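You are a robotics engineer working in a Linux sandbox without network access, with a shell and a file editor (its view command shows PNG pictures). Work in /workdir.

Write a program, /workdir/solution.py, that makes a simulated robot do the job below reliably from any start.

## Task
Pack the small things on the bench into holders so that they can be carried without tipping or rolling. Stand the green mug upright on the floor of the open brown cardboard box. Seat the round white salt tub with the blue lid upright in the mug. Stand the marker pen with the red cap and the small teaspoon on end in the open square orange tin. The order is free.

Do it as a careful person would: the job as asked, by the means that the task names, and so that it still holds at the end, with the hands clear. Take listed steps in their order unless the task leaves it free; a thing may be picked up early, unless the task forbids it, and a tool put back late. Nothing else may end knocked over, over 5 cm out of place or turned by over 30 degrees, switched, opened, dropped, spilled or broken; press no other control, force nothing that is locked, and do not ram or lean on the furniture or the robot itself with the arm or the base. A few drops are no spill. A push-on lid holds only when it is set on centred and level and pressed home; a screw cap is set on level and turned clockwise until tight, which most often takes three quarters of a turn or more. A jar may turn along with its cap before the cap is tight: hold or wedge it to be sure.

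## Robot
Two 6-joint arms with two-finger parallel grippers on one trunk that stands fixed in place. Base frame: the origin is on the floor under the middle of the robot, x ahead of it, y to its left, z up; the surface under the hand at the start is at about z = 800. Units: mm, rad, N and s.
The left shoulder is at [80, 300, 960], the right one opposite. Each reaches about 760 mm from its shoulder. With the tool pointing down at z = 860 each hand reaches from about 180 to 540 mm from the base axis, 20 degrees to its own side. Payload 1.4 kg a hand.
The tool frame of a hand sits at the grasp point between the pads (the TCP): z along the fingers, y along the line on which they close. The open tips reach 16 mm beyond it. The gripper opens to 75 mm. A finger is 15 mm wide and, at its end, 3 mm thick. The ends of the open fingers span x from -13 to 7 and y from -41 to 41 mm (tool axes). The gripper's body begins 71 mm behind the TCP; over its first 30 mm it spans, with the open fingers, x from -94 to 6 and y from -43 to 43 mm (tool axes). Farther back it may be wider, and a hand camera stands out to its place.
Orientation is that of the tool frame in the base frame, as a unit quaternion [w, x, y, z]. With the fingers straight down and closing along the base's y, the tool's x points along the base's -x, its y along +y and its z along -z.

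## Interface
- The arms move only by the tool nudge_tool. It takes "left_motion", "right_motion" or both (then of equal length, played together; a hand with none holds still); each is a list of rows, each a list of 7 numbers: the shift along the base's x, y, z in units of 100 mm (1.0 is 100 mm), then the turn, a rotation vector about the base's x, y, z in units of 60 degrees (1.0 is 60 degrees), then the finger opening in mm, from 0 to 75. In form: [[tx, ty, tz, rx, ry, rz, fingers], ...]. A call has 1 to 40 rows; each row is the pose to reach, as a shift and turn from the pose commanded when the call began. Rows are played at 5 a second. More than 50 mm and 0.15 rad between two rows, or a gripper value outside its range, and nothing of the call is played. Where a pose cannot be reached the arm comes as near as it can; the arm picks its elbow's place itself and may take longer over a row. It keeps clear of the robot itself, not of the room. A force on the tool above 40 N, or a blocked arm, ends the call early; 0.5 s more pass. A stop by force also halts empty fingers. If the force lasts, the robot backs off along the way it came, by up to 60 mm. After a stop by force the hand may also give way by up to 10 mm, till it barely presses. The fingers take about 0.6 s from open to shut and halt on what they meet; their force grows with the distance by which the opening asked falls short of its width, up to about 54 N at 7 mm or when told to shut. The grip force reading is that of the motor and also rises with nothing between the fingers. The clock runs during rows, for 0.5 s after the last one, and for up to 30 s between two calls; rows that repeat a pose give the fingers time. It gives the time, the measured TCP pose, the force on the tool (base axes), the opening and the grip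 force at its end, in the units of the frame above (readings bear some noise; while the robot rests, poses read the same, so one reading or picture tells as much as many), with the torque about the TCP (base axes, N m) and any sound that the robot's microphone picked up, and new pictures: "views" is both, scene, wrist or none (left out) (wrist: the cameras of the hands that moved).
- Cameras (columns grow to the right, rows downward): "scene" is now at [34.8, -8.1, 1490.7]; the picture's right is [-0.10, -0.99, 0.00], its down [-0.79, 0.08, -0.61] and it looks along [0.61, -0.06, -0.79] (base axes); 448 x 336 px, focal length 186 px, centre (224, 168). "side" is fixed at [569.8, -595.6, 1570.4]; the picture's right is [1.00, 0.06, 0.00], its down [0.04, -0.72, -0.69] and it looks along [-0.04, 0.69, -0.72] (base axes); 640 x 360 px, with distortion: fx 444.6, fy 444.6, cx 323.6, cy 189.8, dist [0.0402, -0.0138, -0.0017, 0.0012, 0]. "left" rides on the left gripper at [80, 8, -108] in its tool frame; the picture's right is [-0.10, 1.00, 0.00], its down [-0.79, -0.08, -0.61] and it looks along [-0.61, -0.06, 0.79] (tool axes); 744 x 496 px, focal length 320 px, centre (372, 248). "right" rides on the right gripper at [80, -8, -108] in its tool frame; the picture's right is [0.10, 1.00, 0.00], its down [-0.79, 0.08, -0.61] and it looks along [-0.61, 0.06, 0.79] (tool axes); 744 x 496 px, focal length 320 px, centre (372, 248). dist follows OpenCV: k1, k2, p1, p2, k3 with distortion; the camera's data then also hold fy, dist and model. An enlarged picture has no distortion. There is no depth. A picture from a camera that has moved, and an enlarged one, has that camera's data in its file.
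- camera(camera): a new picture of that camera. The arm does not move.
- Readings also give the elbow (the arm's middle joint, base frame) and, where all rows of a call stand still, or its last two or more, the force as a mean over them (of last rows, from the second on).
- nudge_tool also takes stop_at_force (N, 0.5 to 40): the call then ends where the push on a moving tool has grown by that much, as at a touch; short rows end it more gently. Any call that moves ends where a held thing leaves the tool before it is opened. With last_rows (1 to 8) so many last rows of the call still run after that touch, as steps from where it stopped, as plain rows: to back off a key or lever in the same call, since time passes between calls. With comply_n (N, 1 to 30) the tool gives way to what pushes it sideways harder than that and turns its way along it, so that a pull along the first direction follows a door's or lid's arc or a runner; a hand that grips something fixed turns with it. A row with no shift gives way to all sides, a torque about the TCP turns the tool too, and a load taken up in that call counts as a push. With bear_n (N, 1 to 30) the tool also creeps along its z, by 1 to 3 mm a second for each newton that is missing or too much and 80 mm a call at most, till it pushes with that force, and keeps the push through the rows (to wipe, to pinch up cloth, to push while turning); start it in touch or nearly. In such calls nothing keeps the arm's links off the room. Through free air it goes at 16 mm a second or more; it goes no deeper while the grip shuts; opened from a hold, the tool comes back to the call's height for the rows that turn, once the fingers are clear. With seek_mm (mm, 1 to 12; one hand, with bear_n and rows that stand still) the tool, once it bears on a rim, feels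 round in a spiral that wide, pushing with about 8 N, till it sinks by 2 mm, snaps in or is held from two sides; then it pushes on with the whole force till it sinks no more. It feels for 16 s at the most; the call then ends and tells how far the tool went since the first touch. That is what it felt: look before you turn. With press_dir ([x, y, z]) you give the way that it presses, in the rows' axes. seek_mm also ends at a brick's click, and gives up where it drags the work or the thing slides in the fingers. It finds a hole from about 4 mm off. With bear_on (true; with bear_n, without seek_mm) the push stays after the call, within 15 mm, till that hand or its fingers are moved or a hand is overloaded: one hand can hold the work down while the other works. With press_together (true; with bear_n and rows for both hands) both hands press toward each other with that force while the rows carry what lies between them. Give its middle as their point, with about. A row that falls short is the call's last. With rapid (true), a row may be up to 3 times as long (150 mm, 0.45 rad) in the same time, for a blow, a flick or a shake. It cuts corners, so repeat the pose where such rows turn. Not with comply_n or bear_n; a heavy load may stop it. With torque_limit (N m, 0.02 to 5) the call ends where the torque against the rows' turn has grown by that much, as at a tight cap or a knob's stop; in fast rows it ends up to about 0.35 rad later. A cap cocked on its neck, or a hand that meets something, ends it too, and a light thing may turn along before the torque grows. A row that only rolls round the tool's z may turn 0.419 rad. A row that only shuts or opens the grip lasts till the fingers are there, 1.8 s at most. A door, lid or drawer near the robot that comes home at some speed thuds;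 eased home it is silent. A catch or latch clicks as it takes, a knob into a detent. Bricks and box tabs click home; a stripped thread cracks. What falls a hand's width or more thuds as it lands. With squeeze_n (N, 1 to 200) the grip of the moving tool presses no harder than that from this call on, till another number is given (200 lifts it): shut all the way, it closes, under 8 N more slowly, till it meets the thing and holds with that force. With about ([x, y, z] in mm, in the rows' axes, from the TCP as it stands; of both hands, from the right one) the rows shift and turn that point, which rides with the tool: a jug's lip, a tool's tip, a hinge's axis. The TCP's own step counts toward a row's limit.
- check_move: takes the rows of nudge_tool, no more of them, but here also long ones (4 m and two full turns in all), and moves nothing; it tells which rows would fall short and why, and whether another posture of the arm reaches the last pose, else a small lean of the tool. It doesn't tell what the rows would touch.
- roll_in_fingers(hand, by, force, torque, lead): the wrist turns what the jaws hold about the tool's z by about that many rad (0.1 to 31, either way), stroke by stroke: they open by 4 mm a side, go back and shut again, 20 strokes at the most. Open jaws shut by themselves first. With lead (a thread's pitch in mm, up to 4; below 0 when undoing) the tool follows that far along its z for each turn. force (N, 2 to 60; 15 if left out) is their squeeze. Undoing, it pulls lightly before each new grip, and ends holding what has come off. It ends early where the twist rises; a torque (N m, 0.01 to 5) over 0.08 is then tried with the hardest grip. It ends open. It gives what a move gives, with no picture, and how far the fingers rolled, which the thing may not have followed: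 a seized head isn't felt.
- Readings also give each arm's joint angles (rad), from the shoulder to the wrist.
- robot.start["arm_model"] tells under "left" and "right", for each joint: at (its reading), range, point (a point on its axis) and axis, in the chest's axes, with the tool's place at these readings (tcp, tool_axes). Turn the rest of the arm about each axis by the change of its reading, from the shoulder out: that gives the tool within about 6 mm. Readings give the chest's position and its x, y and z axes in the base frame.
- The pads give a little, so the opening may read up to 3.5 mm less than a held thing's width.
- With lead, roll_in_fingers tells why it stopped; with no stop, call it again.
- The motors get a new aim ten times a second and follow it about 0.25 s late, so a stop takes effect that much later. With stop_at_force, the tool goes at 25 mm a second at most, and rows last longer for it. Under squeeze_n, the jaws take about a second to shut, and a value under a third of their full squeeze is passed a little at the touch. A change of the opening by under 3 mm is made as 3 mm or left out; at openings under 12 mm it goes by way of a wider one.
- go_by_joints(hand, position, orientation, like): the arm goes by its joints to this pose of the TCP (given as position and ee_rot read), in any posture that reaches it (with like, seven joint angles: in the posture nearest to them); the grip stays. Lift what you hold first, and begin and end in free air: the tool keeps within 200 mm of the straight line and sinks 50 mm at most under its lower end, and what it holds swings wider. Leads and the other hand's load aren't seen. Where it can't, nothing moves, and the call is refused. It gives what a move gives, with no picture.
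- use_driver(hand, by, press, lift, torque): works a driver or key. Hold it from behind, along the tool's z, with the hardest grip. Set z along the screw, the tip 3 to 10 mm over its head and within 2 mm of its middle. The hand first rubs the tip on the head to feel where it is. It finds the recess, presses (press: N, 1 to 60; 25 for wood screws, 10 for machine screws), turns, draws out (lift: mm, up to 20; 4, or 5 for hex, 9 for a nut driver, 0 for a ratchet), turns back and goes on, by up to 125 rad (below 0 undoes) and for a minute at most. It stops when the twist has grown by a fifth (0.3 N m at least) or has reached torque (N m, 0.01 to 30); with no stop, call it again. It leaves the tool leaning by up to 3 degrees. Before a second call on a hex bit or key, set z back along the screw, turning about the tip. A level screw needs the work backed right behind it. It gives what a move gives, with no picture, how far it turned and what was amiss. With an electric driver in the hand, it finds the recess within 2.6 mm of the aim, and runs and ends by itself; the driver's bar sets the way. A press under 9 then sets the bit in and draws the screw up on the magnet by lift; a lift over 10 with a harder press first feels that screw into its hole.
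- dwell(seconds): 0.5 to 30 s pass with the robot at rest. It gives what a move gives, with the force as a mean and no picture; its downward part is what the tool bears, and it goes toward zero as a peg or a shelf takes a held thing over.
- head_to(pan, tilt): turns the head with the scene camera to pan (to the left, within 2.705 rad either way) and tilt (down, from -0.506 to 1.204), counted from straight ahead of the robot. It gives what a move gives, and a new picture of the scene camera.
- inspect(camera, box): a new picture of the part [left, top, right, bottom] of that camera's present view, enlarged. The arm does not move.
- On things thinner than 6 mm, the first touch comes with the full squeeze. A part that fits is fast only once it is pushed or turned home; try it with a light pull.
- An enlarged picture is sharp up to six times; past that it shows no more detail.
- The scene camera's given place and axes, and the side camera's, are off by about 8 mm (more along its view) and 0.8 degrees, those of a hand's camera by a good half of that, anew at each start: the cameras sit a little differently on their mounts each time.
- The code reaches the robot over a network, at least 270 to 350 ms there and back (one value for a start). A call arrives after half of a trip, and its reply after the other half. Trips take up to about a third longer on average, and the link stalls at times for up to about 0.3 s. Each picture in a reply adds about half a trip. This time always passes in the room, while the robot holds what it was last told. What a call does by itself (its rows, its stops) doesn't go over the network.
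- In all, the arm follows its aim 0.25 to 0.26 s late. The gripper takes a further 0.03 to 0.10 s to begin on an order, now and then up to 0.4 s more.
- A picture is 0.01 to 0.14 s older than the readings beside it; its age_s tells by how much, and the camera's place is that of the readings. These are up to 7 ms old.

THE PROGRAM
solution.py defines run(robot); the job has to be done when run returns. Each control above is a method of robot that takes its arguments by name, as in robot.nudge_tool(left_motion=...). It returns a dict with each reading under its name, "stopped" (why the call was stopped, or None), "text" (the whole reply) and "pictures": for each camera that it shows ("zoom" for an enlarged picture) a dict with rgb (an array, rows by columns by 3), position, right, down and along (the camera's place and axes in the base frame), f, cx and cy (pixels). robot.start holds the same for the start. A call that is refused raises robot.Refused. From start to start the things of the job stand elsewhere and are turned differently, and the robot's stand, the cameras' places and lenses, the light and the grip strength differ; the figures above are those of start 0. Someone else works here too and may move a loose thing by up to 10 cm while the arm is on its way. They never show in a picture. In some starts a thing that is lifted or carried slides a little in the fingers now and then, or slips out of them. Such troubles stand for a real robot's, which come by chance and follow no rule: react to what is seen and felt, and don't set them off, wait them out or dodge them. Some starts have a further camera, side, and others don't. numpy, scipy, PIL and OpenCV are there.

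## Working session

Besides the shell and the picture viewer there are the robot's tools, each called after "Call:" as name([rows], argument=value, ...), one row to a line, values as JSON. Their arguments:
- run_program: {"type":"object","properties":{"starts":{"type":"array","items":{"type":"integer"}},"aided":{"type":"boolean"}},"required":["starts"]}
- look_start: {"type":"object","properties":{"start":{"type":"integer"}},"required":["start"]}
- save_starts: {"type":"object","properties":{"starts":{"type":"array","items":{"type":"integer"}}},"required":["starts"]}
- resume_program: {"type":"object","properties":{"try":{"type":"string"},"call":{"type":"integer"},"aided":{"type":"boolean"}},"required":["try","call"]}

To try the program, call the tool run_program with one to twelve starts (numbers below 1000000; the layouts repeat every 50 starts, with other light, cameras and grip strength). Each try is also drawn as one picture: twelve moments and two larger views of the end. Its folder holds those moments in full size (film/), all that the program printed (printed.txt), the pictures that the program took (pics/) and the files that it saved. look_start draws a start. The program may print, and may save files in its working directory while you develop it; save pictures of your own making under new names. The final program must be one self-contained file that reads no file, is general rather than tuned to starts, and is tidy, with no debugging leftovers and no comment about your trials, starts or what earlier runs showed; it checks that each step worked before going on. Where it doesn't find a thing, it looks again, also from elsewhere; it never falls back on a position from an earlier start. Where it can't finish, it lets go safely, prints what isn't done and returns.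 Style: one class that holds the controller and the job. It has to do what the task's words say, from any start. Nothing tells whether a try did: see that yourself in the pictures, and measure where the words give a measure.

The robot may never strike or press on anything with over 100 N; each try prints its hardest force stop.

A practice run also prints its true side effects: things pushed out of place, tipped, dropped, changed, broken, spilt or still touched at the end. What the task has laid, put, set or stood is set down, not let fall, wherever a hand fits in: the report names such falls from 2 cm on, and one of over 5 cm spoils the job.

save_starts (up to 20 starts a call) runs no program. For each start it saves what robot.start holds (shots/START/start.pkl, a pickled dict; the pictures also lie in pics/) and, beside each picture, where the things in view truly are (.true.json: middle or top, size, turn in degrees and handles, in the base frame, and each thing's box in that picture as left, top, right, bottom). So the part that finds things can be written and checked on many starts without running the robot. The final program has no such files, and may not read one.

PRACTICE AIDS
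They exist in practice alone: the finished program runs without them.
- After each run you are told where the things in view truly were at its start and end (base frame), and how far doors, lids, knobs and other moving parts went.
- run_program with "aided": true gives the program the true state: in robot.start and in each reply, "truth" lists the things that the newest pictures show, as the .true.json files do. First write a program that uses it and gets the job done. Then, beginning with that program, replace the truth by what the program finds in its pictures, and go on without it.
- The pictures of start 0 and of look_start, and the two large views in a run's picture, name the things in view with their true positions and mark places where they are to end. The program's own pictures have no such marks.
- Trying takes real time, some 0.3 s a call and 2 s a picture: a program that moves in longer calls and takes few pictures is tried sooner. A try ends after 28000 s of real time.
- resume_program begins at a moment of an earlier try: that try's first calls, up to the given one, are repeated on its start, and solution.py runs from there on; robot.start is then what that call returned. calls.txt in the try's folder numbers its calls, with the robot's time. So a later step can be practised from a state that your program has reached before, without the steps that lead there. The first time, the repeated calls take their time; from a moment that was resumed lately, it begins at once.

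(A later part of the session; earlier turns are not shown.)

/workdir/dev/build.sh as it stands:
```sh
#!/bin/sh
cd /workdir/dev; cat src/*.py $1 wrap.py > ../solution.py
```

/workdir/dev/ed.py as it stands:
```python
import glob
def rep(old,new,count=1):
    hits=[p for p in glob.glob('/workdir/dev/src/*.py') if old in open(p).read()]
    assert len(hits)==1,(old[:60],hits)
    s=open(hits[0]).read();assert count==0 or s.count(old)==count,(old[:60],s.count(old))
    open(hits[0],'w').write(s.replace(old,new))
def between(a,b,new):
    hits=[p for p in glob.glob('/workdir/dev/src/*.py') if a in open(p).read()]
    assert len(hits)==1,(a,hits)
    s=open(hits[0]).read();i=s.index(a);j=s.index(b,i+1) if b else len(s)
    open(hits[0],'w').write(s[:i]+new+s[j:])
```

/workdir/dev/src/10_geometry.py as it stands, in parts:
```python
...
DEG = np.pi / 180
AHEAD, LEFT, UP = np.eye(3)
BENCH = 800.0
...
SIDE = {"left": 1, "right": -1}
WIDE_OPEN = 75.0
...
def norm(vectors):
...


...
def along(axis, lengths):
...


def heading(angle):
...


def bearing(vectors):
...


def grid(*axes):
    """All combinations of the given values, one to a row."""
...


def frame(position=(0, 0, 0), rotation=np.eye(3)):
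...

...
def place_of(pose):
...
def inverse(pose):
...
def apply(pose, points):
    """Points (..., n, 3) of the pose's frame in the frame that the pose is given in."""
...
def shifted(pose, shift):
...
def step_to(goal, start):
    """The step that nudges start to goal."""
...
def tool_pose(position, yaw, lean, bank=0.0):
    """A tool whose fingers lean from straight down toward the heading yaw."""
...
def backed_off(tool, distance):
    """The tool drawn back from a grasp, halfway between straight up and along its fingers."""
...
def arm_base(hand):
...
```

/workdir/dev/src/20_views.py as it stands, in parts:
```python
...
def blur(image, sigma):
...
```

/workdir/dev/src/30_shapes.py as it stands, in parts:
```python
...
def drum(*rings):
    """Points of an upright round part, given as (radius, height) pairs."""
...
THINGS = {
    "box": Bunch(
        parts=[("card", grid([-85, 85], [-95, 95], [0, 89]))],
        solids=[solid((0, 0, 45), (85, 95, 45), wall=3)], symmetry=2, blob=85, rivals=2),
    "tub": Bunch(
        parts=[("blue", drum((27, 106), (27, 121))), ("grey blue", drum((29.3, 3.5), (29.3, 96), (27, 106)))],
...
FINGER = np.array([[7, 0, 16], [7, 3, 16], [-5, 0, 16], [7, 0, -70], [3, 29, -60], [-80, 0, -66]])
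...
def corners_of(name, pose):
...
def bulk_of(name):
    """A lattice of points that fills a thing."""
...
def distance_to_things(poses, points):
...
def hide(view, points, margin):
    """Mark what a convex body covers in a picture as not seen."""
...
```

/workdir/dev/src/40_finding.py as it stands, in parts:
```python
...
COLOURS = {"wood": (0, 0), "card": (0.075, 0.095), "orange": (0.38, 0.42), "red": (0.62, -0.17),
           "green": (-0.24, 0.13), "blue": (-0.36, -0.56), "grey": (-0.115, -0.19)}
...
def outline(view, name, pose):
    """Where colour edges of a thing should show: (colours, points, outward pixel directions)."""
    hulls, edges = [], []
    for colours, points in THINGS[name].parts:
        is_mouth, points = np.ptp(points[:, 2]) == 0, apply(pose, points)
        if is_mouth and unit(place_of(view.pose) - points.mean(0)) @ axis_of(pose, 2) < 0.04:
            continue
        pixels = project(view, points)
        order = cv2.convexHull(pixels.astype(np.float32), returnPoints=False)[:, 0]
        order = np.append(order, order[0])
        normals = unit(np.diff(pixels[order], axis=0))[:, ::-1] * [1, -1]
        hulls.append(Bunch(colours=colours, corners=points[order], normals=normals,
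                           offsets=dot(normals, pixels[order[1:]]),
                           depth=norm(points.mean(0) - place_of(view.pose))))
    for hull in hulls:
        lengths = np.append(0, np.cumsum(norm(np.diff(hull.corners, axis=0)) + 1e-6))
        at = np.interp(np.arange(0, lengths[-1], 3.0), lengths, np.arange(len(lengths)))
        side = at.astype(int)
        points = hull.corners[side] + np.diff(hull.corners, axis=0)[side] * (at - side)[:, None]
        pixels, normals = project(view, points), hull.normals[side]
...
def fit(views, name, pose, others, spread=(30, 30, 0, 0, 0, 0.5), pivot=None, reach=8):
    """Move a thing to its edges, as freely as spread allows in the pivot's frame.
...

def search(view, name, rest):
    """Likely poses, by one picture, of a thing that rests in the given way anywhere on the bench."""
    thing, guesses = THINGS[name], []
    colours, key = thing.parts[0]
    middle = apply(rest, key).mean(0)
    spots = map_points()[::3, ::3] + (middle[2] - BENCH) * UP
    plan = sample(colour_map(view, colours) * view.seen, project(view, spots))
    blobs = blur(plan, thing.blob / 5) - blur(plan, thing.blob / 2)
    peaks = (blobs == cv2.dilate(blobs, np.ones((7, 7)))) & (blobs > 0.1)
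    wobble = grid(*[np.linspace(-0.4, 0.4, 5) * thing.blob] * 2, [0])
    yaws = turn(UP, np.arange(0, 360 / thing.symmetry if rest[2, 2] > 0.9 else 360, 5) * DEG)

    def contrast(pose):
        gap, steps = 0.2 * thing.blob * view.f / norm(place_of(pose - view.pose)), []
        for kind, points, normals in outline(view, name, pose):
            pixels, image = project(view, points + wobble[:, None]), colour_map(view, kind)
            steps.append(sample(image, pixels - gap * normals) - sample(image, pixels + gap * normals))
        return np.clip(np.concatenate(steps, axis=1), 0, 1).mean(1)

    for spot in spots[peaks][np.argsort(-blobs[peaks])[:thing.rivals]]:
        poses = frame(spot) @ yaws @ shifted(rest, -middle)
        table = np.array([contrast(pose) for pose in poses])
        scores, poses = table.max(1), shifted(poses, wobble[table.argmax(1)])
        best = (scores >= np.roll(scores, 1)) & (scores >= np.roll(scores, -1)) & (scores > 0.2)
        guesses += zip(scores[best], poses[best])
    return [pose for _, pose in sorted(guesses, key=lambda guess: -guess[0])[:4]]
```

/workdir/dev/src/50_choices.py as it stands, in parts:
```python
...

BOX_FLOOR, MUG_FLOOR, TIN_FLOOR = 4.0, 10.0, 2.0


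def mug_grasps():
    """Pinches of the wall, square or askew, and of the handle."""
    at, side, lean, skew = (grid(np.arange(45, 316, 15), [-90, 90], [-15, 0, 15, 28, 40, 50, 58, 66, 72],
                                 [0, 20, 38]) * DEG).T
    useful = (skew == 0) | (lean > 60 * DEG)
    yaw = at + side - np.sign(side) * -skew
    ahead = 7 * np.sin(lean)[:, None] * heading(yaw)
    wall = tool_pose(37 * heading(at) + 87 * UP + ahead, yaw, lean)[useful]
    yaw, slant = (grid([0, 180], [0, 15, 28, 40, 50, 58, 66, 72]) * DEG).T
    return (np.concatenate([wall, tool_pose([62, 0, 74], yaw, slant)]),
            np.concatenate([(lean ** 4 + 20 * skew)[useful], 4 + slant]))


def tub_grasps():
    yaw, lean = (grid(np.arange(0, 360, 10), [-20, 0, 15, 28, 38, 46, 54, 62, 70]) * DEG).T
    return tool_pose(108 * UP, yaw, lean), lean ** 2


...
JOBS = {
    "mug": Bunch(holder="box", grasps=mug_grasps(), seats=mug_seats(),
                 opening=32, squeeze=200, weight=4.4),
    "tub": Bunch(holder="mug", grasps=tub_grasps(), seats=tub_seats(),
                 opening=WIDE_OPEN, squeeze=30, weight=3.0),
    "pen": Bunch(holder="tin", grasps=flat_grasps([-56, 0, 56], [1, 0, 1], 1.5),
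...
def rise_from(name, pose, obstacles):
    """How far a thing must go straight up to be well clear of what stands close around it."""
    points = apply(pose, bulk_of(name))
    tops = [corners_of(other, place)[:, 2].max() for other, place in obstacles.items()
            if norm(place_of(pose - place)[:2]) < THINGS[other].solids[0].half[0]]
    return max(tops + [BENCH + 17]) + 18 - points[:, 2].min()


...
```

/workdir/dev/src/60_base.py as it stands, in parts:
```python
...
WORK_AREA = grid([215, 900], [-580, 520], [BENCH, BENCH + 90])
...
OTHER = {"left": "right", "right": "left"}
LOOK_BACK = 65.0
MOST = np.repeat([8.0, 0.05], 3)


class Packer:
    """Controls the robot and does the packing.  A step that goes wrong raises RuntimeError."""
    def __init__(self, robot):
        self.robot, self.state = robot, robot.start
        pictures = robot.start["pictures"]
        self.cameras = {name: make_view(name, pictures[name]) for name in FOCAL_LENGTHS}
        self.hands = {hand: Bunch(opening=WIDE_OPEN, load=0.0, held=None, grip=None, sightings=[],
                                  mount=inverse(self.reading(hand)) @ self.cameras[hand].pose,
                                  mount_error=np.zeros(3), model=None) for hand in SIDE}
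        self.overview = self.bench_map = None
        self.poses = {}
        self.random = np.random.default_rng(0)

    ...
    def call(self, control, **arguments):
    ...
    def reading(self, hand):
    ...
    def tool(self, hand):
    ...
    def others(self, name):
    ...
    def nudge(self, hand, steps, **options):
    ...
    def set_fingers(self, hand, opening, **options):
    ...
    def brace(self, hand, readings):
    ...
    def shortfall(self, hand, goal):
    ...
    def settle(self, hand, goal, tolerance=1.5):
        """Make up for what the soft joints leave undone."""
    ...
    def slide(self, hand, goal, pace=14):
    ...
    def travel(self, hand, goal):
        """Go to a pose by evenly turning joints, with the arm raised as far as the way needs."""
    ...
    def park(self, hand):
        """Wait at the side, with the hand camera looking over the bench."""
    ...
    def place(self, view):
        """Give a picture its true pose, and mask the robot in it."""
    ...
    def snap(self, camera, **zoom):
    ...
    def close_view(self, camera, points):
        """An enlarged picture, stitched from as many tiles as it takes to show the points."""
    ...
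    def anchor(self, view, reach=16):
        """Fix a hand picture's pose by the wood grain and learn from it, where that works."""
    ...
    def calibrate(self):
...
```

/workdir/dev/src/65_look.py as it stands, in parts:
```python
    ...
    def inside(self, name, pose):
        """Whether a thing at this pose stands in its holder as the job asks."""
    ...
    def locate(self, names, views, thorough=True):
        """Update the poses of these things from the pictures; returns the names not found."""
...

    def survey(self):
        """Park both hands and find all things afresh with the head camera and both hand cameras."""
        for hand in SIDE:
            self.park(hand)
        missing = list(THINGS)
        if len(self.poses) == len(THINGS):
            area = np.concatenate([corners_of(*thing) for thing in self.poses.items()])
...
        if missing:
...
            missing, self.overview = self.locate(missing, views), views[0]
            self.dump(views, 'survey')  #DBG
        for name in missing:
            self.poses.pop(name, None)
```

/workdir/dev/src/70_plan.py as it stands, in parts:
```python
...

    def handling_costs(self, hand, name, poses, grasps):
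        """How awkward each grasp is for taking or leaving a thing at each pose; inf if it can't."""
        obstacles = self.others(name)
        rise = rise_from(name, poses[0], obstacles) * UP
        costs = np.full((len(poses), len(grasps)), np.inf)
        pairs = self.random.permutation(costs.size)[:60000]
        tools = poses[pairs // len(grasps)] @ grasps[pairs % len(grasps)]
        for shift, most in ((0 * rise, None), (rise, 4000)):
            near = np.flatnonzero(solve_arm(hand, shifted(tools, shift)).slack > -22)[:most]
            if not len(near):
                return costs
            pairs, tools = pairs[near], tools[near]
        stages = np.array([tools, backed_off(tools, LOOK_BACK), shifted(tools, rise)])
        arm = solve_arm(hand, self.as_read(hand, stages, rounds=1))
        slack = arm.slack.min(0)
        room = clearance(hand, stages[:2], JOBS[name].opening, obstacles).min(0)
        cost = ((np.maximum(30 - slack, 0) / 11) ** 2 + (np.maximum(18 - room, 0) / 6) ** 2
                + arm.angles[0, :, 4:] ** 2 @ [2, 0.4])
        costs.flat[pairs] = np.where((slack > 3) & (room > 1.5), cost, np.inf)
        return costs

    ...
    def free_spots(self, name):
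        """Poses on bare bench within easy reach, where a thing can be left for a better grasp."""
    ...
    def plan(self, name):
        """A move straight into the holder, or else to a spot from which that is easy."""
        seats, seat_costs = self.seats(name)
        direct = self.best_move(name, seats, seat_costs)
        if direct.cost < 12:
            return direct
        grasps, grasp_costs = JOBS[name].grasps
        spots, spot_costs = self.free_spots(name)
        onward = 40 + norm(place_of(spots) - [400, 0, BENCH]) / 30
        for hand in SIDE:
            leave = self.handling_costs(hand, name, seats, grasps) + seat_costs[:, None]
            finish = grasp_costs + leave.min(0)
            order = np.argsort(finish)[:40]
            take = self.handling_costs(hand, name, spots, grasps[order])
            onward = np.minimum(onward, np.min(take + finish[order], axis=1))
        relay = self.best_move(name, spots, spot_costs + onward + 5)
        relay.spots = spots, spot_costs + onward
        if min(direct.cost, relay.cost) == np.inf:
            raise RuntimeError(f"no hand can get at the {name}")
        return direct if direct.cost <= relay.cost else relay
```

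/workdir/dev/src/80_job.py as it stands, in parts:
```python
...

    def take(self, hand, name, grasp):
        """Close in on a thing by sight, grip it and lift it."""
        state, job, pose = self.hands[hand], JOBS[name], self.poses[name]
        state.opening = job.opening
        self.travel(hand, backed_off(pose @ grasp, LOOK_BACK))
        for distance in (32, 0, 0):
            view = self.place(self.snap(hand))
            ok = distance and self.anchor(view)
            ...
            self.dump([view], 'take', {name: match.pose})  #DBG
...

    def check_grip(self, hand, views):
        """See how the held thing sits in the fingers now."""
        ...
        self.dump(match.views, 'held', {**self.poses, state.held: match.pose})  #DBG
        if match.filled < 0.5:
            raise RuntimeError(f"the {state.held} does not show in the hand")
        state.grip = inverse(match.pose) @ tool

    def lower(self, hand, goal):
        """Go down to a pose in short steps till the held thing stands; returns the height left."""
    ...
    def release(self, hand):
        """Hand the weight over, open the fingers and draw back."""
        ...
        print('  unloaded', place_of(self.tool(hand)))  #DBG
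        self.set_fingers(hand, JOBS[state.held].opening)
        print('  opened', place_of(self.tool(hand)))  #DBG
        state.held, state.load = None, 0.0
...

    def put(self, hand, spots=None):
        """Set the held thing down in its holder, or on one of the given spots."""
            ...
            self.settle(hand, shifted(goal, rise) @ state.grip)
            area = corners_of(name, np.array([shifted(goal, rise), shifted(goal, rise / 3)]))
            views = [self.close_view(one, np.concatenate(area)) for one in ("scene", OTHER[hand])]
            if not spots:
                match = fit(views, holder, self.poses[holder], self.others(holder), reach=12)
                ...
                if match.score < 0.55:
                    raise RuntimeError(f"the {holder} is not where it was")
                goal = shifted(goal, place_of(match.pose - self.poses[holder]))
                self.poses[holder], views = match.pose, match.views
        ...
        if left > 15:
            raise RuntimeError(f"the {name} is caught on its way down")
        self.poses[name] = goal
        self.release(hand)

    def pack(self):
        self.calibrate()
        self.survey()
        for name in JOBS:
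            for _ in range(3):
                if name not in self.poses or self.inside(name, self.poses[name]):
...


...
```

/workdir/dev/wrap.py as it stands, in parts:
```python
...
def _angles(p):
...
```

View /tmp/c.png

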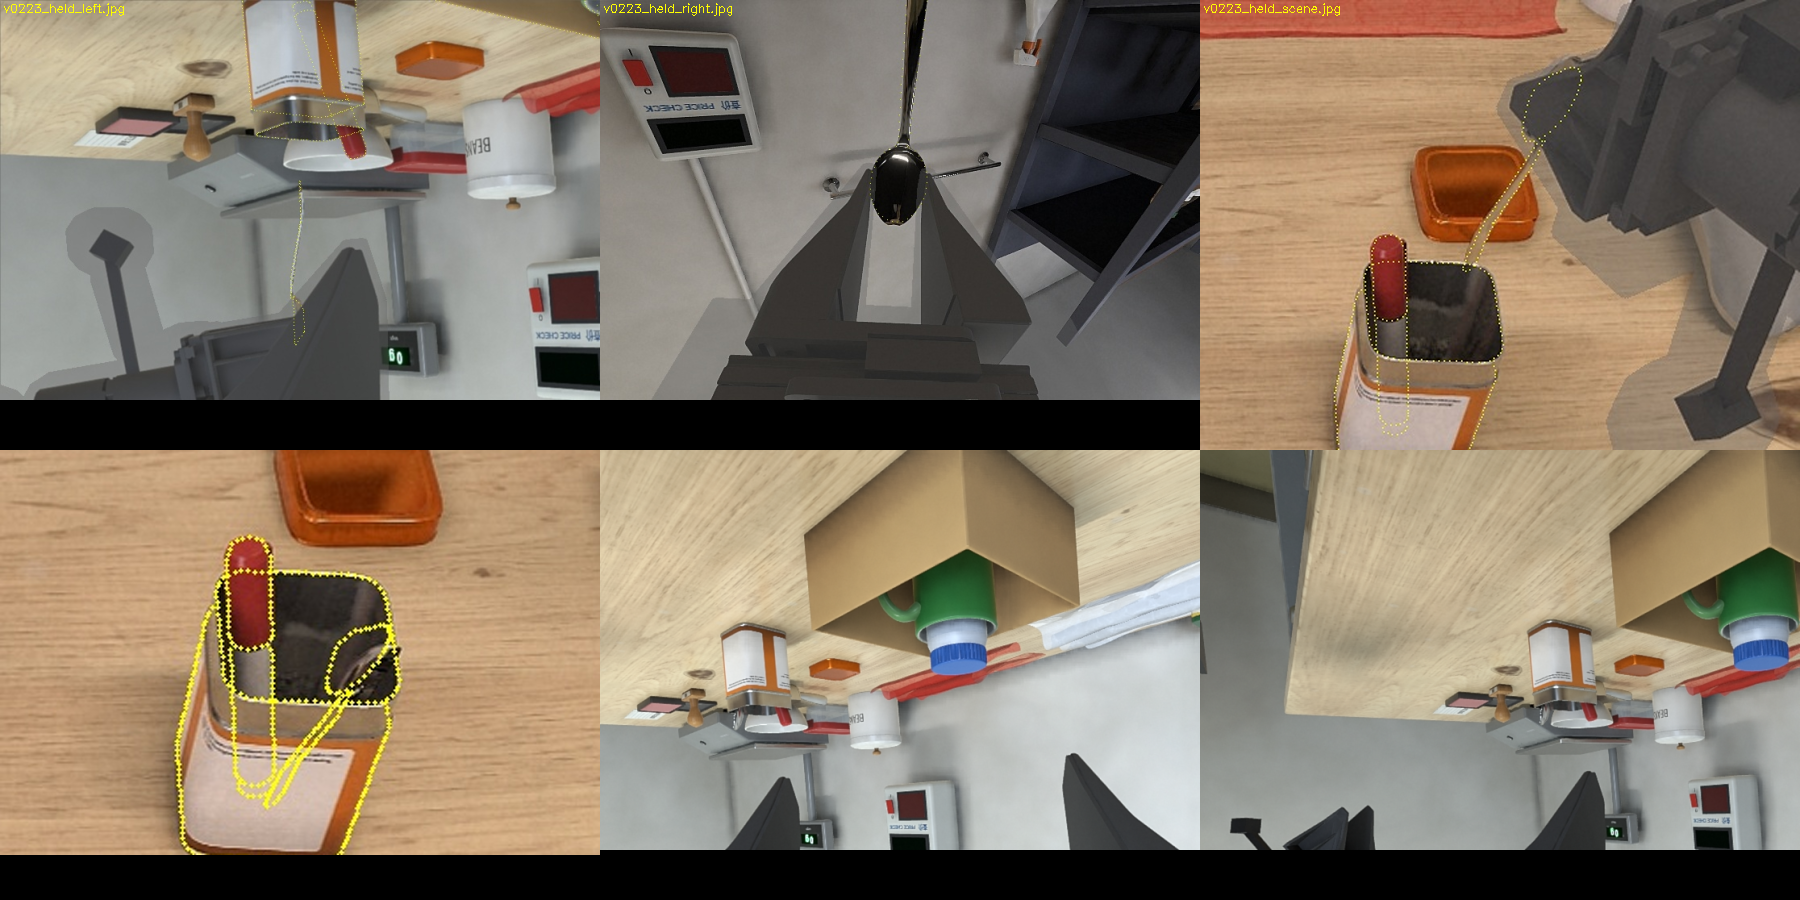

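```bash
cd /workdir/dev; python3 - <<'E'
from ed import *
rep('4.0, 10.0, 2.0','4.0, 7.0, 2.0')
between('def mug_grasps','def tub_grasps','''def by_fingertip(point, yaw, lean):
    """A tool with the lower corners of its fingertips either side of a point."""
    return tool_pose(point, yaw, lean) @ frame(-FINGER[0])


def mug_grasps():
    """Pinches of the wall; the flatter the fingers lie, the less deep they can reach in."""
    at, side, lean = (grid(np.arange(45, 316, 10), [-90, 90], [-20, 0, 15, 28, 40, 50, 58, 66]) * DEG).T
    depth = 42 / np.maximum(np.tan(lean), 1.75)
    half = depth * np.tan(lean) / 2
    point = ((37 - half ** 2 / 140)[:, None] * heading(at) + half[:, None] * heading(at + side)
             + along(UP, 95 - depth))
    return by_fingertip(point, at + side, lean), 2 * lean ** 8


def towing_grasps():
    """Fingertip pinches of the mug's near side or handle, which reach farther but do not lift."""
    yaw, lean, short = grid(np.r_[-100:101:5, 165:196:5] * DEG, np.r_[62:77:7] * DEG, [12, 17, 22]).T
    body = by_fingertip(78 * UP - short[:, None] * heading(yaw), yaw, lean)
    skew, lean = (grid(np.r_[-45:46:5], np.r_[55:70:7]) * DEG).T
    handle = by_fingertip([69, 0, 60] - 12 * heading(skew), np.pi + skew, lean)
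    return np.concatenate([body, handle]), np.concatenate([(short - 12) / 2, 8 * skew ** 2])


''')
rep('''        hulls.append(Bunch(colours=colours,''','''        hulls.append(Bunch(colours=" ".join(COLOURS) if mirroring else colours,''')
rep('''    hulls, edges = [], []
''','''    hulls, edges = [], []
    mirroring = name == "spoon" and abs(pose[2, 2]) < 0.9
''')
rep('''        self.poses = {}
        self.random''','''        self.poses, self.spoon_stowed = {}, False
        self.random''')
between('    def survey(',None,'''    def survey(self):
        """Park both hands and find all things afresh with the head camera and both hand cameras."""
        for hand in SIDE:
            self.park(hand)
        missing = [name for name in THINGS if name != "spoon" or not self.spoon_stowed]
        if all(name in self.poses for name in missing):
            area = np.concatenate([corners_of(*thing) for thing in self.poses.items()])
            missing = self.locate(missing, [self.close_view(one, area) for one in self.cameras], False)
        if missing:
            views = [self.close_view(camera, WORK_AREA) for camera in self.cameras]
            missing, self.overview = self.locate(missing, views), views[0]
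            self.dump(views, 'survey')  #DBG
        for name in missing:
            self.poses.pop(name, None)

    def look_around(self, name):
        """Search for a thing with the hand cameras from above the bench."""
        for hand, side in SIDE.items():
            for x, y, yaw, lean in ((400, 330, 0, 15), (380, 80, -45, 15), (580, 300, 0, 42),
                                    (550, 70, -25, 42)):
                self.travel(hand, tool_pose([x, side * y, BENCH + 205], side * yaw * DEG, lean * DEG))
                if not self.locate([name], [self.place(self.snap(hand))]):
                    self.park(hand)
                    return
            self.park(hand)
        raise RuntimeError(f"the {name} is nowhere to be seen")

''')
between('    def take(','    def check_grip','''    def grip(self, hand, name, grasp, opening):
        """Close in on a thing by sight and shut the fingers on it."""
        state, pose = self.hands[hand], self.poses[name]
        state.opening = opening
        self.travel(hand, backed_off(pose @ grasp, LOOK_BACK))
        for distance in (32, 0, 0):
            view = self.place(self.snap(hand))
            if distance:
                self.anchor(view)
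            match = fit([view], name, pose, self.others(name), (10, 10, 2, 0, 0, 0.1), reach=12)
            print('  take look', step_to(match.pose, pose) * [1, 1, 1, 57, 57, 57], round(match.score, 2), round(match.filled, 2), round(match.shown, 2))  #DBG
            self.dump([view], 'take', {name: match.pose})  #DBG
            if match.score < 0.3 or match.filled < 0.65:
                raise RuntimeError(f"the {name} is not where it was")
            pose = match.pose
            self.slide(hand, backed_off(pose @ grasp, distance))
            self.settle(hand, backed_off(pose @ grasp, distance))
        self.set_fingers(hand, 0, squeeze_n=JOBS[name].squeeze)
        print('  grip', self.state[hand + '_width'], self.state[hand + '_grasp_force'], self.state[hand + '_contact_force'], self.shortfall(hand, pose @ grasp)[:3])  #DBG
        if not self.pinching(hand):
            raise RuntimeError(f"the fingers missed the {name}")
        state.held, state.grip = name, inverse(pose) @ self.tool(hand)
        del self.poses[name]

    def pinching(self, hand):
        return self.hands[hand].opening == 0 and self.state[hand + "_width"] > 1.5

    def held_pose(self, hand):
        return self.tool(hand) @ inverse(self.hands[hand].grip)

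    def lift(self, hand):
        """Take up the held thing's weight and raise it clear."""
        state = self.hands[hand]
        lifted = shifted(self.tool(hand), rise_from(state.held, self.held_pose(hand), self.poses) * UP)
        if not state.load:
            state.load = JOBS[state.held].weight
            self.nudge(hand, along(self.brace(hand, self.reading(hand)), [0.3, 0.6, 1]))
        self.slide(hand, lifted)
        self.settle(hand, lifted, 5)
        self.check_grip(hand, [self.place(self.snap(hand))])

''')
rep('''        if match.filled < 0.5:
''','''        if match.filled < 0.5 or not self.pinching(hand):
''')
rep('''        self.set_fingers(hand, JOBS[state.held].opening)
''','''        self.poses[state.held] = self.held_pose(hand)
        self.set_fingers(hand, min(self.state[hand + "_width"] + 20, WIDE_OPEN))
''')
rep('''        self.poses[name] = goal
''','')
rep('''                    raise RuntimeError(f"the {holder} is not where it was")
''','''                    self.find_again(hand, holder)
''')
between('    def pack(',None,'''    def find_again(self, hand, holder):
        """Find a holder that is not where it was, along with what stands in or around it."""
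        near = self.poses[holder][:3, 3] + grid([-190, 190], [-190, 190], [0, 100])
        views = [self.close_view(camera, near) for camera in ("scene", OTHER[hand])]
        self.locate([name for name in self.poses if name != "spoon"], views)
        self.dump(views, 'survey')  #DBG
        raise RuntimeError(f"the {holder} is not where it was")

    def tow_mug(self):
        """Draw a mug that is too far off to lift across the bench toward the robot."""
        hand, grasp, pull = self.plan_tow()
        print('TOW', hand, place_of(grasp), _angles(self.poses['mug'] @ grasp), pull, 'call', len(self.robot.log))  #DBG
        self.grip(hand, "mug", grasp, WIDE_OPEN)
        goal = shifted(self.tool(hand), pull)
        self.slide(hand, shifted(self.tool(hand), 25 * UP), 6)
        self.slide(hand, shifted(self.tool(hand), pull), 6)
        self.dump([self.place(self.snap(hand))], 'tow')  #DBG
        self.lower(hand, goal)
        self.release(hand)

    def transfer(self, name):
        """Bring a thing into its holder, or a step nearer to that."""
        for needed in (name, JOBS[name].holder):
            if needed not in self.poses:
                self.look_around(needed)
        move = self.plan(name)
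        if name == "mug" and move.cost > 25:
            return self.tow_mug()
        if move.cost == np.inf:
            raise RuntimeError(f"no hand can get at the {name}")
        hand = move.hand
        print('MOVE', name, move.hand, round(move.cost, 1), 'relay' if move.spots else '', place_of(move.grasp), _angles(self.poses[name] @ move.grasp), 'call', len(self.robot.log))  #DBG
        self.grip(hand, name, move.grasp, JOBS[name].opening)
        for last in (False, False, True):
            self.lift(hand)
            try:
                return self.put(hand, move.spots)
            except RuntimeError as trouble:
                if last or not self.pinching(hand):
                    raise
                print(f"Trying again: {trouble}.")

    def let_go(self, hand):
        """After trouble: set down what the hand still holds, and bring the hand up."""
        state = self.hands[hand]
        self.call("dwell", seconds=1.5)
        if state.held and self.pinching(hand):
            try:
                self.put(hand, self.free_spots(state.held))
            except RuntimeError:
                if state.held:
                    self.lower(hand, shifted(self.tool(hand), (BENCH + 25 - self.tool(hand)[2, 3]) * UP))
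                    self.release(hand)
        state.held, state.load = None, 0.0
        if self.tool(hand)[2, 3] < BENCH + 150:
            self.slide(hand, backed_off(self.tool(hand), LOOK_BACK))

    # ---- the whole job

    def done(self, name):
        if name == "spoon":
            return self.spoon_stowed and "tin" in self.poses
        return name in self.poses and self.inside(name, self.poses[name])

    def pack(self):
        self.calibrate()
        tries = dict.fromkeys(JOBS, 0)
        while True:
            self.survey()
            pending = [name for name in JOBS if not self.done(name) and tries[name] < MOST_TRIES
                       and (name != "tub" or self.done("mug"))]
            if not pending:
                return
            name = min(pending, key=lambda name: tries[name] // 3)
            tries[name] += 1
            try:
                self.transfer(name)
            except (RuntimeError, self.robot.Refused) as trouble:
                print(f"Trouble: {trouble}.")
                for hand in SIDE:
                    self.let_go(hand)

    def run(self):
        try:
            self.pack()
        except (RuntimeError, self.robot.Refused) as trouble:
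            print(f"Giving up: {trouble}.")
        undone = [f"the {name} is not in the {job.holder}" for name, job in JOBS.items()
                  if not self.done(name)]
        print("Not done: " + "; ".join(undone) + "." if undone else "All is packed.")


def run(robot):
    Packer(robot).run()
''')
rep('''        if min(direct.cost, relay.cost) == np.inf:
            raise RuntimeError(f"no hand can get at the {name}")
        return direct if direct.cost <= relay.cost else relay
''','''        return direct if direct.cost <= relay.cost else relay

    def plan_tow(self):
        """The hand, grasp and pull that bring the mug nearer."""
        pose, (grasps, grasp_costs), options = self.poses["mug"], towing_grasps(), []
        for hand in SIDE:
            swerve, length = grid(np.r_[-45:46:15] * DEG, [45, 65, 85]).T
            pulls = length[:, None] * heading(bearing(arm_base(hand) - place_of(pose)) + swerve)
            ends = shifted(pose, pulls)
            room = distance_to_things(self.others("mug"), apply(ends, bulk_of("mug"))).min(1)
            costs = (grasp_costs + self.handling_costs(hand, "mug", pose[None], grasps, least_slack=-6)
                     + self.handling_costs(hand, "mug", ends, grasps)
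                     + (np.maximum(25 - room, 0) - length * np.cos(swerve) / 10)[:, None])
            end, grasp = np.unravel_index(costs.argmin(), costs.shape)
            options.append((costs.min(), hand, grasps[grasp], pulls[end]))
        cost, *choice = min(options, key=lambda option: option[0])
        if cost == np.inf:
            raise RuntimeError("no hand can get at the mug")
        return choice
''')
rep('def handling_costs(self, hand, name, poses, grasps):','def handling_costs(self, hand, name, poses, grasps, least_slack=3):')
rep('(slack > 3)','(slack > least_slack)')
rep('LOOK_BACK = 65.0\n','LOOK_BACK = 65.0\nMOST_TRIES = 8\n')
rep('''    return max(tops + [BENCH + 17]) + 18 - points[:, 2].min()''','''    return max(max(tops + [BENCH + 17]) + 18 - points[:, 2].min(), 0)''')
rep('''            raise RuntimeError(f"the {name} is caught on its way down")
        self.release(hand)
''','''            raise RuntimeError(f"the {name} is caught on its way down")
        self.release(hand)
        if name == "spoon" and not spots:
            self.park(hand)
            above_rim = apply(self.poses["tin"], drum((40, 116), (45, 130)))
            change = [changed_area(view, self.close_view(view.camera, area), above_rim) for view in before]
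            print('  change', np.array(change))  #DBG
            self.spoon_stowed = max(change) > 25
''')
rep('''            area = corners_of(name, np.array([shifted(goal, rise), shifted(goal, rise / 3)]))
            views = [self.close_view(one, np.concatenate(area)) for one in ("scene", OTHER[hand])]
''','''            area = np.concatenate(corners_of(name, shifted(goal, along(rise, [0.3, 1]))))
            views = before = [self.close_view(camera, area) for camera in ("scene", OTHER[hand])]
''')
rep('''def search(''','''def changed_area(before, after, points):
    """The area in mm2 where two like pictures differ, in front of a convex zone."""
    zone = Bunch(**{**vars(after), "seen": np.ones_like(after.seen)})
    hide(zone, points, 1)
    old, new = (np.log(blur(view.rgb, 1.0) + 20) for view in (before, after))
    both = before.seen * after.seen > 0
    new -= np.median((new - old)[both], axis=0)
    near = np.ones((3, 3))
    change = np.maximum(new - cv2.dilate(old, near), cv2.erode(old, near) - new).max(-1)
    pixel = norm(points.mean(0) - place_of(after.pose)) / after.f
    return np.sum((change > 0.15) & both & (zone.seen == 0)) * pixel ** 2


def search(''')
E
./build.sh; cat > sum.py <<'E'
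import sys,glob,re
for d in sorted(glob.glob(f'/workdir/runs/{sys.argv[1]}_*'),key=lambda x:int(x.split('start')[1])):
    o=[]
    for l in open(d+'/out.txt'):
        l=l.strip()
        if l.startswith(('MOVE','TOW')): l=re.sub(r'\[.*?\]','',l).replace('MOVE ','').replace('left','L').replace('right','R').replace('call ','@');o.append(re.sub(' +',' ',l).replace('/-0 ',' ').replace('/0 @',' @'))
        elif l.startswith(('!!','Trouble','Trying','Giving','Not done','All is','change')) or 'Error' in l: o.append(l[:130])
    print(d.split('start')[1]+':',' | '.join(o))
E
```

```text
(no output)
```

Call:
run_program(starts=[0,1,2,3,4,31])

```text
start 0: the program ran to its end; ended at 884 s after 644 calls; force stops 0; side effects: mug was dropped, not set down; mug was let fall 11 cm into its place; picture: runs/012_start0/film.png
truly, at the start (base frame, mm): mug middle [713.0, -25.0, 847.0], turned 79.0 degrees; bag box top [719.0, 260.0, 804.0], turned -63.0 degrees; salt tub middle [417.0, 206.0, 861.0], turned 164.0 degrees; marker pen middle [508.0, 200.0, 809.0], turned 112.0 degrees; black tea tin middle [438.0, -27.0, 856.0], turned 5.0 degrees; teaspoon middle [620.0, -196.0, 807.0], turned -168.0 degrees; box for folded bags middle [719.0, 260.0, 845.0], turned -63.0 degrees; rubber stamp middle [680.0, -490.0, 839.0], turned -90.0 degrees; left packing bench drawer middle [673.0, 188.0, 672.0], slid to 0.0 (shut 0.0, open 620.0); right packing bench drawer middle [673.0, -528.0, 672.0], slid to 0.0 (shut 0.0, open 620.0); flour scoop middle [810.0, -345.0, 821.0], turned 0.0 degrees; ink pad middle [690.0, -620.0, 808.0], turned -90.0 degrees
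truly, at the end (base frame, mm): mug middle [645.0, 265.0, 851.0], turned 110.0 degrees; bag box top [700.0, 267.0, 804.0], turned -62.0 degrees; salt tub middle [654.0, 248.0, 872.0], turned 157.0 degrees; marker pen middle [422.0, -11.0, 869.0], turned -30.0 degrees; black tea tin middle [437.0, -16.0, 856.0], turned 17.0 degrees; teaspoon middle [450.0, 9.0, 872.0], turned -119.0 degrees
truly, parts that move: left packing bench drawer slides from 0 (shut) to 620 (open) mm: 0 at the start, 0 to 0 on the way, 0 at the end; right packing bench drawer slides from 0 (shut) to 620 (open) mm: 0 at the start, 0 to 0 on the way, 0 at the end; top steel chest drawer slides from 0 (shut) to 455 (open) mm: 0 at the start, 0 to 0 on the way, 0 at the end

start 1: the program ran to its end; ended at 1094 s after 674 calls; force stops 0; side effects: none; picture: runs/012_start1/film.png
truly, at the start (base frame, mm): mug middle [590.0, -24.0, 847.0], turned 139.0 degrees; bag box top [579.0, 283.0, 804.0], turned -167.0 degrees; salt tub middle [409.0, 190.0, 861.0], turned 130.0 degrees; marker pen middle [407.0, 55.0, 809.0], turned -137.0 degrees; black tea tin middle [479.0, -209.0, 856.0], turned 165.0 degrees; teaspoon middle [368.0, -256.0, 807.0], turned 116.0 degrees; box for folded bags middle [579.0, 283.0, 845.0], turned -167.0 degrees; rubber stamp middle [580.0, -540.0, 839.0], turned -90.0 degrees; left packing bench drawer middle [573.0, 138.0, 672.0], slid to 0.0 (shut 0.0, open 620.0); flour scoop middle [710.0, -395.0, 821.0], turned 0.0 degrees; lid middle [730.0, -230.0, 809.0], turned -90.0 degrees; right packing bench drawer middle [573.0, -578.0, 672.0], slid to 0.0 (shut 0.0, open 620.0); ink pad middle [590.0, -670.0, 808.0], turned -90.0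 degrees
truly, at the end (base frame, mm): mug middle [581.0, 284.0, 851.0], turned 171.0 degrees; bag box top [579.0, 283.0, 804.0], turned -167.0 degrees; salt tub middle [603.0, 281.0, 872.0], turned 157.0 degrees; marker pen middle [490.0, -228.0, 871.0], turned 127.0 degrees; black tea tin middle [479.0, -209.0, 856.0], turned 165.0 degrees; teaspoon middle [505.0, -196.0, 873.0], turned -137.0 degrees; box for folded bags middle [579.0, 283.0, 845.0], turned -167.0 degrees; rubber stamp middle [580.0, -540.0, 839.0], turned -90.0 degrees
truly, parts that move: left packing bench drawer slides from 0 (shut) to 620 (open) mm: 0 at the start, 0 to 0 on the way, 0 at the end; right packing bench drawer slides from 0 (shut) to 620 (open) mm: 0 at the start, 0 to 0 on the way, 0 at the end; price checker switch turns from -7 (shut) to 7 (open) degrees: -7 at the start, -7 to -7 on the way, -7 at the end

start 2: the program ran to its end; ended at 1042 s after 675 calls; force stops 0; side effects: none; picture: runs/012_start2/film.png
truly, at the start (base frame, mm): mug middle [722.0, -10.0, 847.0], turned -39.0 degrees; bag box top [748.0, 195.0, 804.0], turned -92.0 degrees; salt tub middle [384.0, 176.0, 861.0], turned 99.0 degrees; marker pen middle [546.0, 74.0, 809.0], turned 43.0 degrees; black tea tin middle [498.0, -88.0, 856.0], turned -171.0 degrees; teaspoon middle [401.0, -301.0, 807.0], turned 13.0 degrees; box for folded bags middle [748.0, 195.0, 845.0], turned -92.0 degrees; rubber stamp middle [680.0, -590.0, 839.0], turned -90.0 degrees; left packing bench drawer middle [673.0, 88.0, 672.0], slid to 0.0 (shut 0.0, open 620.0); flour scoop middle [810.0, -445.0, 821.0], turned 0.0 degrees; lid middle [830.0, -280.0, 809.0], turned -90.0 degrees
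truly, at the end (base frame, mm): mug middle [730.0, 206.0, 851.0], turned 0.0 degrees; salt tub middle [716.0, 208.0, 872.0], turned 101.0 degrees; marker pen middle [505.0, -85.0, 867.0], turned 133.0 degrees; black tea tin middle [495.0, -88.0, 856.0], turned -169.0 degrees; teaspoon middle [493.0, -86.0, 864.0], turned 45.0 degrees
truly, parts that move: left packing bench drawer slides from 0 (shut) to 620 (open) mm: 0 at the start, 0 to 0 on the way, 0 at the end; right packing bench drawer slides from 0 (shut) to 620 (open) mm: 0 at the start, 0 to 0 on the way, 0 at the end

start 3: the program ran to its end; ended at 923 s after 645 calls; force stops 0; side effects: none; picture: runs/012_start3/film.png
truly, at the start (base frame, mm): mug middle [763.0, -5.0, 847.0], turned -154.0 degrees; bag box top [590.0, 336.0, 804.0], turned 74.0 degrees; salt tub middle [412.0, 265.0, 861.0], turned 122.0 degrees; marker pen middle [396.0, 27.0, 809.0], turned -42.0 degrees; black tea tin middle [540.0, -98.0, 856.0], turned 117.0 degrees; teaspoon middle [457.0, -234.0, 807.0], turned -37.0 degrees; box for folded bags middle [590.0, 336.0, 845.0], turned 74.0 degrees; rubber stamp middle [680.0, -490.0, 839.0], turned -90.0 degrees; right packing bench drawer middle [673.0, -528.0, 672.0], slid to 0.0 (shut 0.0, open 620.0); flour scoop middle [810.0, -345.0, 821.0], turned 0.0 degrees; ink pad middle [690.0, -620.0, 808.0], turned -90.0 degrees; left packing bench drawer middle [673.0, 188.0, 672.0], slid to 0.0 (shut 0.0, open 620.0)
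truly, at the end (base frame, mm): mug middle [609.0, 335.0, 851.0], turned 13.0 degrees; salt tub middle [596.0, 331.0, 872.0], turned 134.0 degrees; marker pen middle [543.0, -101.0, 872.0], turned 58.0 degrees; black tea tin middle [548.0, -101.0, 856.0], turned 111.0 degrees; teaspoon middle [555.0, -96.0, 865.0], turned -42.0 degrees; box for folded bags middle [590.0, 336.0, 845.0], turned 74.0 degrees
truly, parts that move: right packing bench drawer slides from 0 (shut) to 620 (open) mm: 0 at the start, 0 to 0 on the way, 0 at the end; left packing bench drawer slides from 0 (shut) to 620 (open) mm: 0 at the start, 0 to 0 on the way, 0 at the end; top steel chest drawer slides from 0 (shut) to 455 (open) mm: 0 at the start, 0 to 0 on the way, 0 at the end

start 4: the program ran to its end; ended at 554 s after 402 calls; force stops 0; side effects: none; picture: runs/012_start4/film.png
truly, at the start (base frame, mm): mug middle [727.0, -73.0, 847.0], turned 27.0 degrees; bag box top [629.0, 219.0, 804.0], turned 5.0 degrees; salt tub middle [445.0, 186.0, 861.0], turned -144.0 degrees; marker pen middle [337.0, 76.0, 809.0], turned -115.0 degrees; black tea tin middle [443.0, 17.0, 856.0], turned 42.0 degrees; teaspoon middle [510.0, -238.0, 807.0], turned -95.0 degrees; box for folded bags middle [629.0, 219.0, 845.0], turned 5.0 degrees; rubber stamp middle [630.0, -540.0, 839.0], turned -90.0 degrees; left packing bench drawer middle [623.0, 138.0, 672.0], slid to 0.0 (shut 0.0, open 620.0); flour scoop middle [760.0, -395.0, 821.0], turned 0.0 degrees; lid middle [780.0, -230.0, 809.0], turned -90.0 degrees; right packing bench drawer middle [623.0, -578.0, 672.0], slid to 0.0 (shut 0.0, open 620.0); ink pad middle [640.0, -670.0, 808.0], turned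 -90.0 degrees
truly, at the end (base frame, mm): mug middle [622.0, 233.0, 851.0], turned 77.0 degrees; bag box top [629.0, 219.0, 804.0], turned 5.0 degrees; salt tub middle [622.0, 217.0, 872.0], turned -131.0 degrees; marker pen middle [464.0, 16.0, 871.0], turned -179.0 degrees; black tea tin middle [442.0, 17.0, 856.0], turned 42.0 degrees; teaspoon middle [426.0, 19.0, 873.0], turned 136.0 degrees; box for folded bags middle [629.0, 219.0, 845.0], turned 5.0 degrees; rubber stamp middle [630.0, -540.0, 839.0], turned -90.0 degrees
truly, parts that move: left packing bench drawer slides from 0 (shut) to 620 (open) mm: 0 at the start, 0 to 0 on the way, 0 at the end; right packing bench drawer slides from 0 (shut) to 620 (open) mm: 0 at the start, 0 to 0 on the way, 0 at the end

start 31: the program ran to its end; ended at 842 s after 540 calls; force stops 0; side effects: none; picture: runs/012_start31/film.png
truly, at the start (base frame, mm): mug middle [804.0, -62.0, 847.0], turned -28.0 degrees; salt tub middle [422.0, 235.0, 861.0], turned -22.0 degrees; marker pen middle [553.0, 82.0, 809.0], turned 129.0 degrees; black tea tin middle [527.0, -131.0, 856.0], turned -10.0 degrees; teaspoon middle [374.0, -154.0, 807.0], turned -178.0 degrees; rubber stamp middle [630.0, -590.0, 839.0], turned -90.0 degrees; flour scoop middle [760.0, -445.0, 821.0], turned 0.0 degrees; lid middle [780.0, -280.0, 809.0], turned -90.0 degrees; left packing bench drawer middle [623.0, 88.0, 672.0], slid to 0.0 (shut 0.0, open 620.0); box for folded bags middle [740.0, 209.0, 845.0], turned 11.0 degrees; right packing bench drawer middle [623.0, -628.0, 672.0], slid to 0.0 (shut 0.0, open 620.0)
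truly, at the end (base frame, mm): mug middle [825.0, -22.0, 847.0], turned -69.0 degrees; salt tub middle [422.0, 235.0, 861.0], turned -22.0 degrees; marker pen middle [536.0, -149.0, 871.0], turned 120.0 degrees; black tea tin middle [524.0, -132.0, 856.0], turned -13.0 degrees; teaspoon middle [513.0, -111.0, 872.0], turned 124.0 degrees
truly, parts that move: left packing bench drawer slides from 0 (shut) to 620 (open) mm: 0 at the start, 0 to 0 on the way, 0 at the end; right packing bench drawer slides from 0 (shut) to 620 (open) mm: 0 at the start, 0 to 0 on the way, 0 at the end
```

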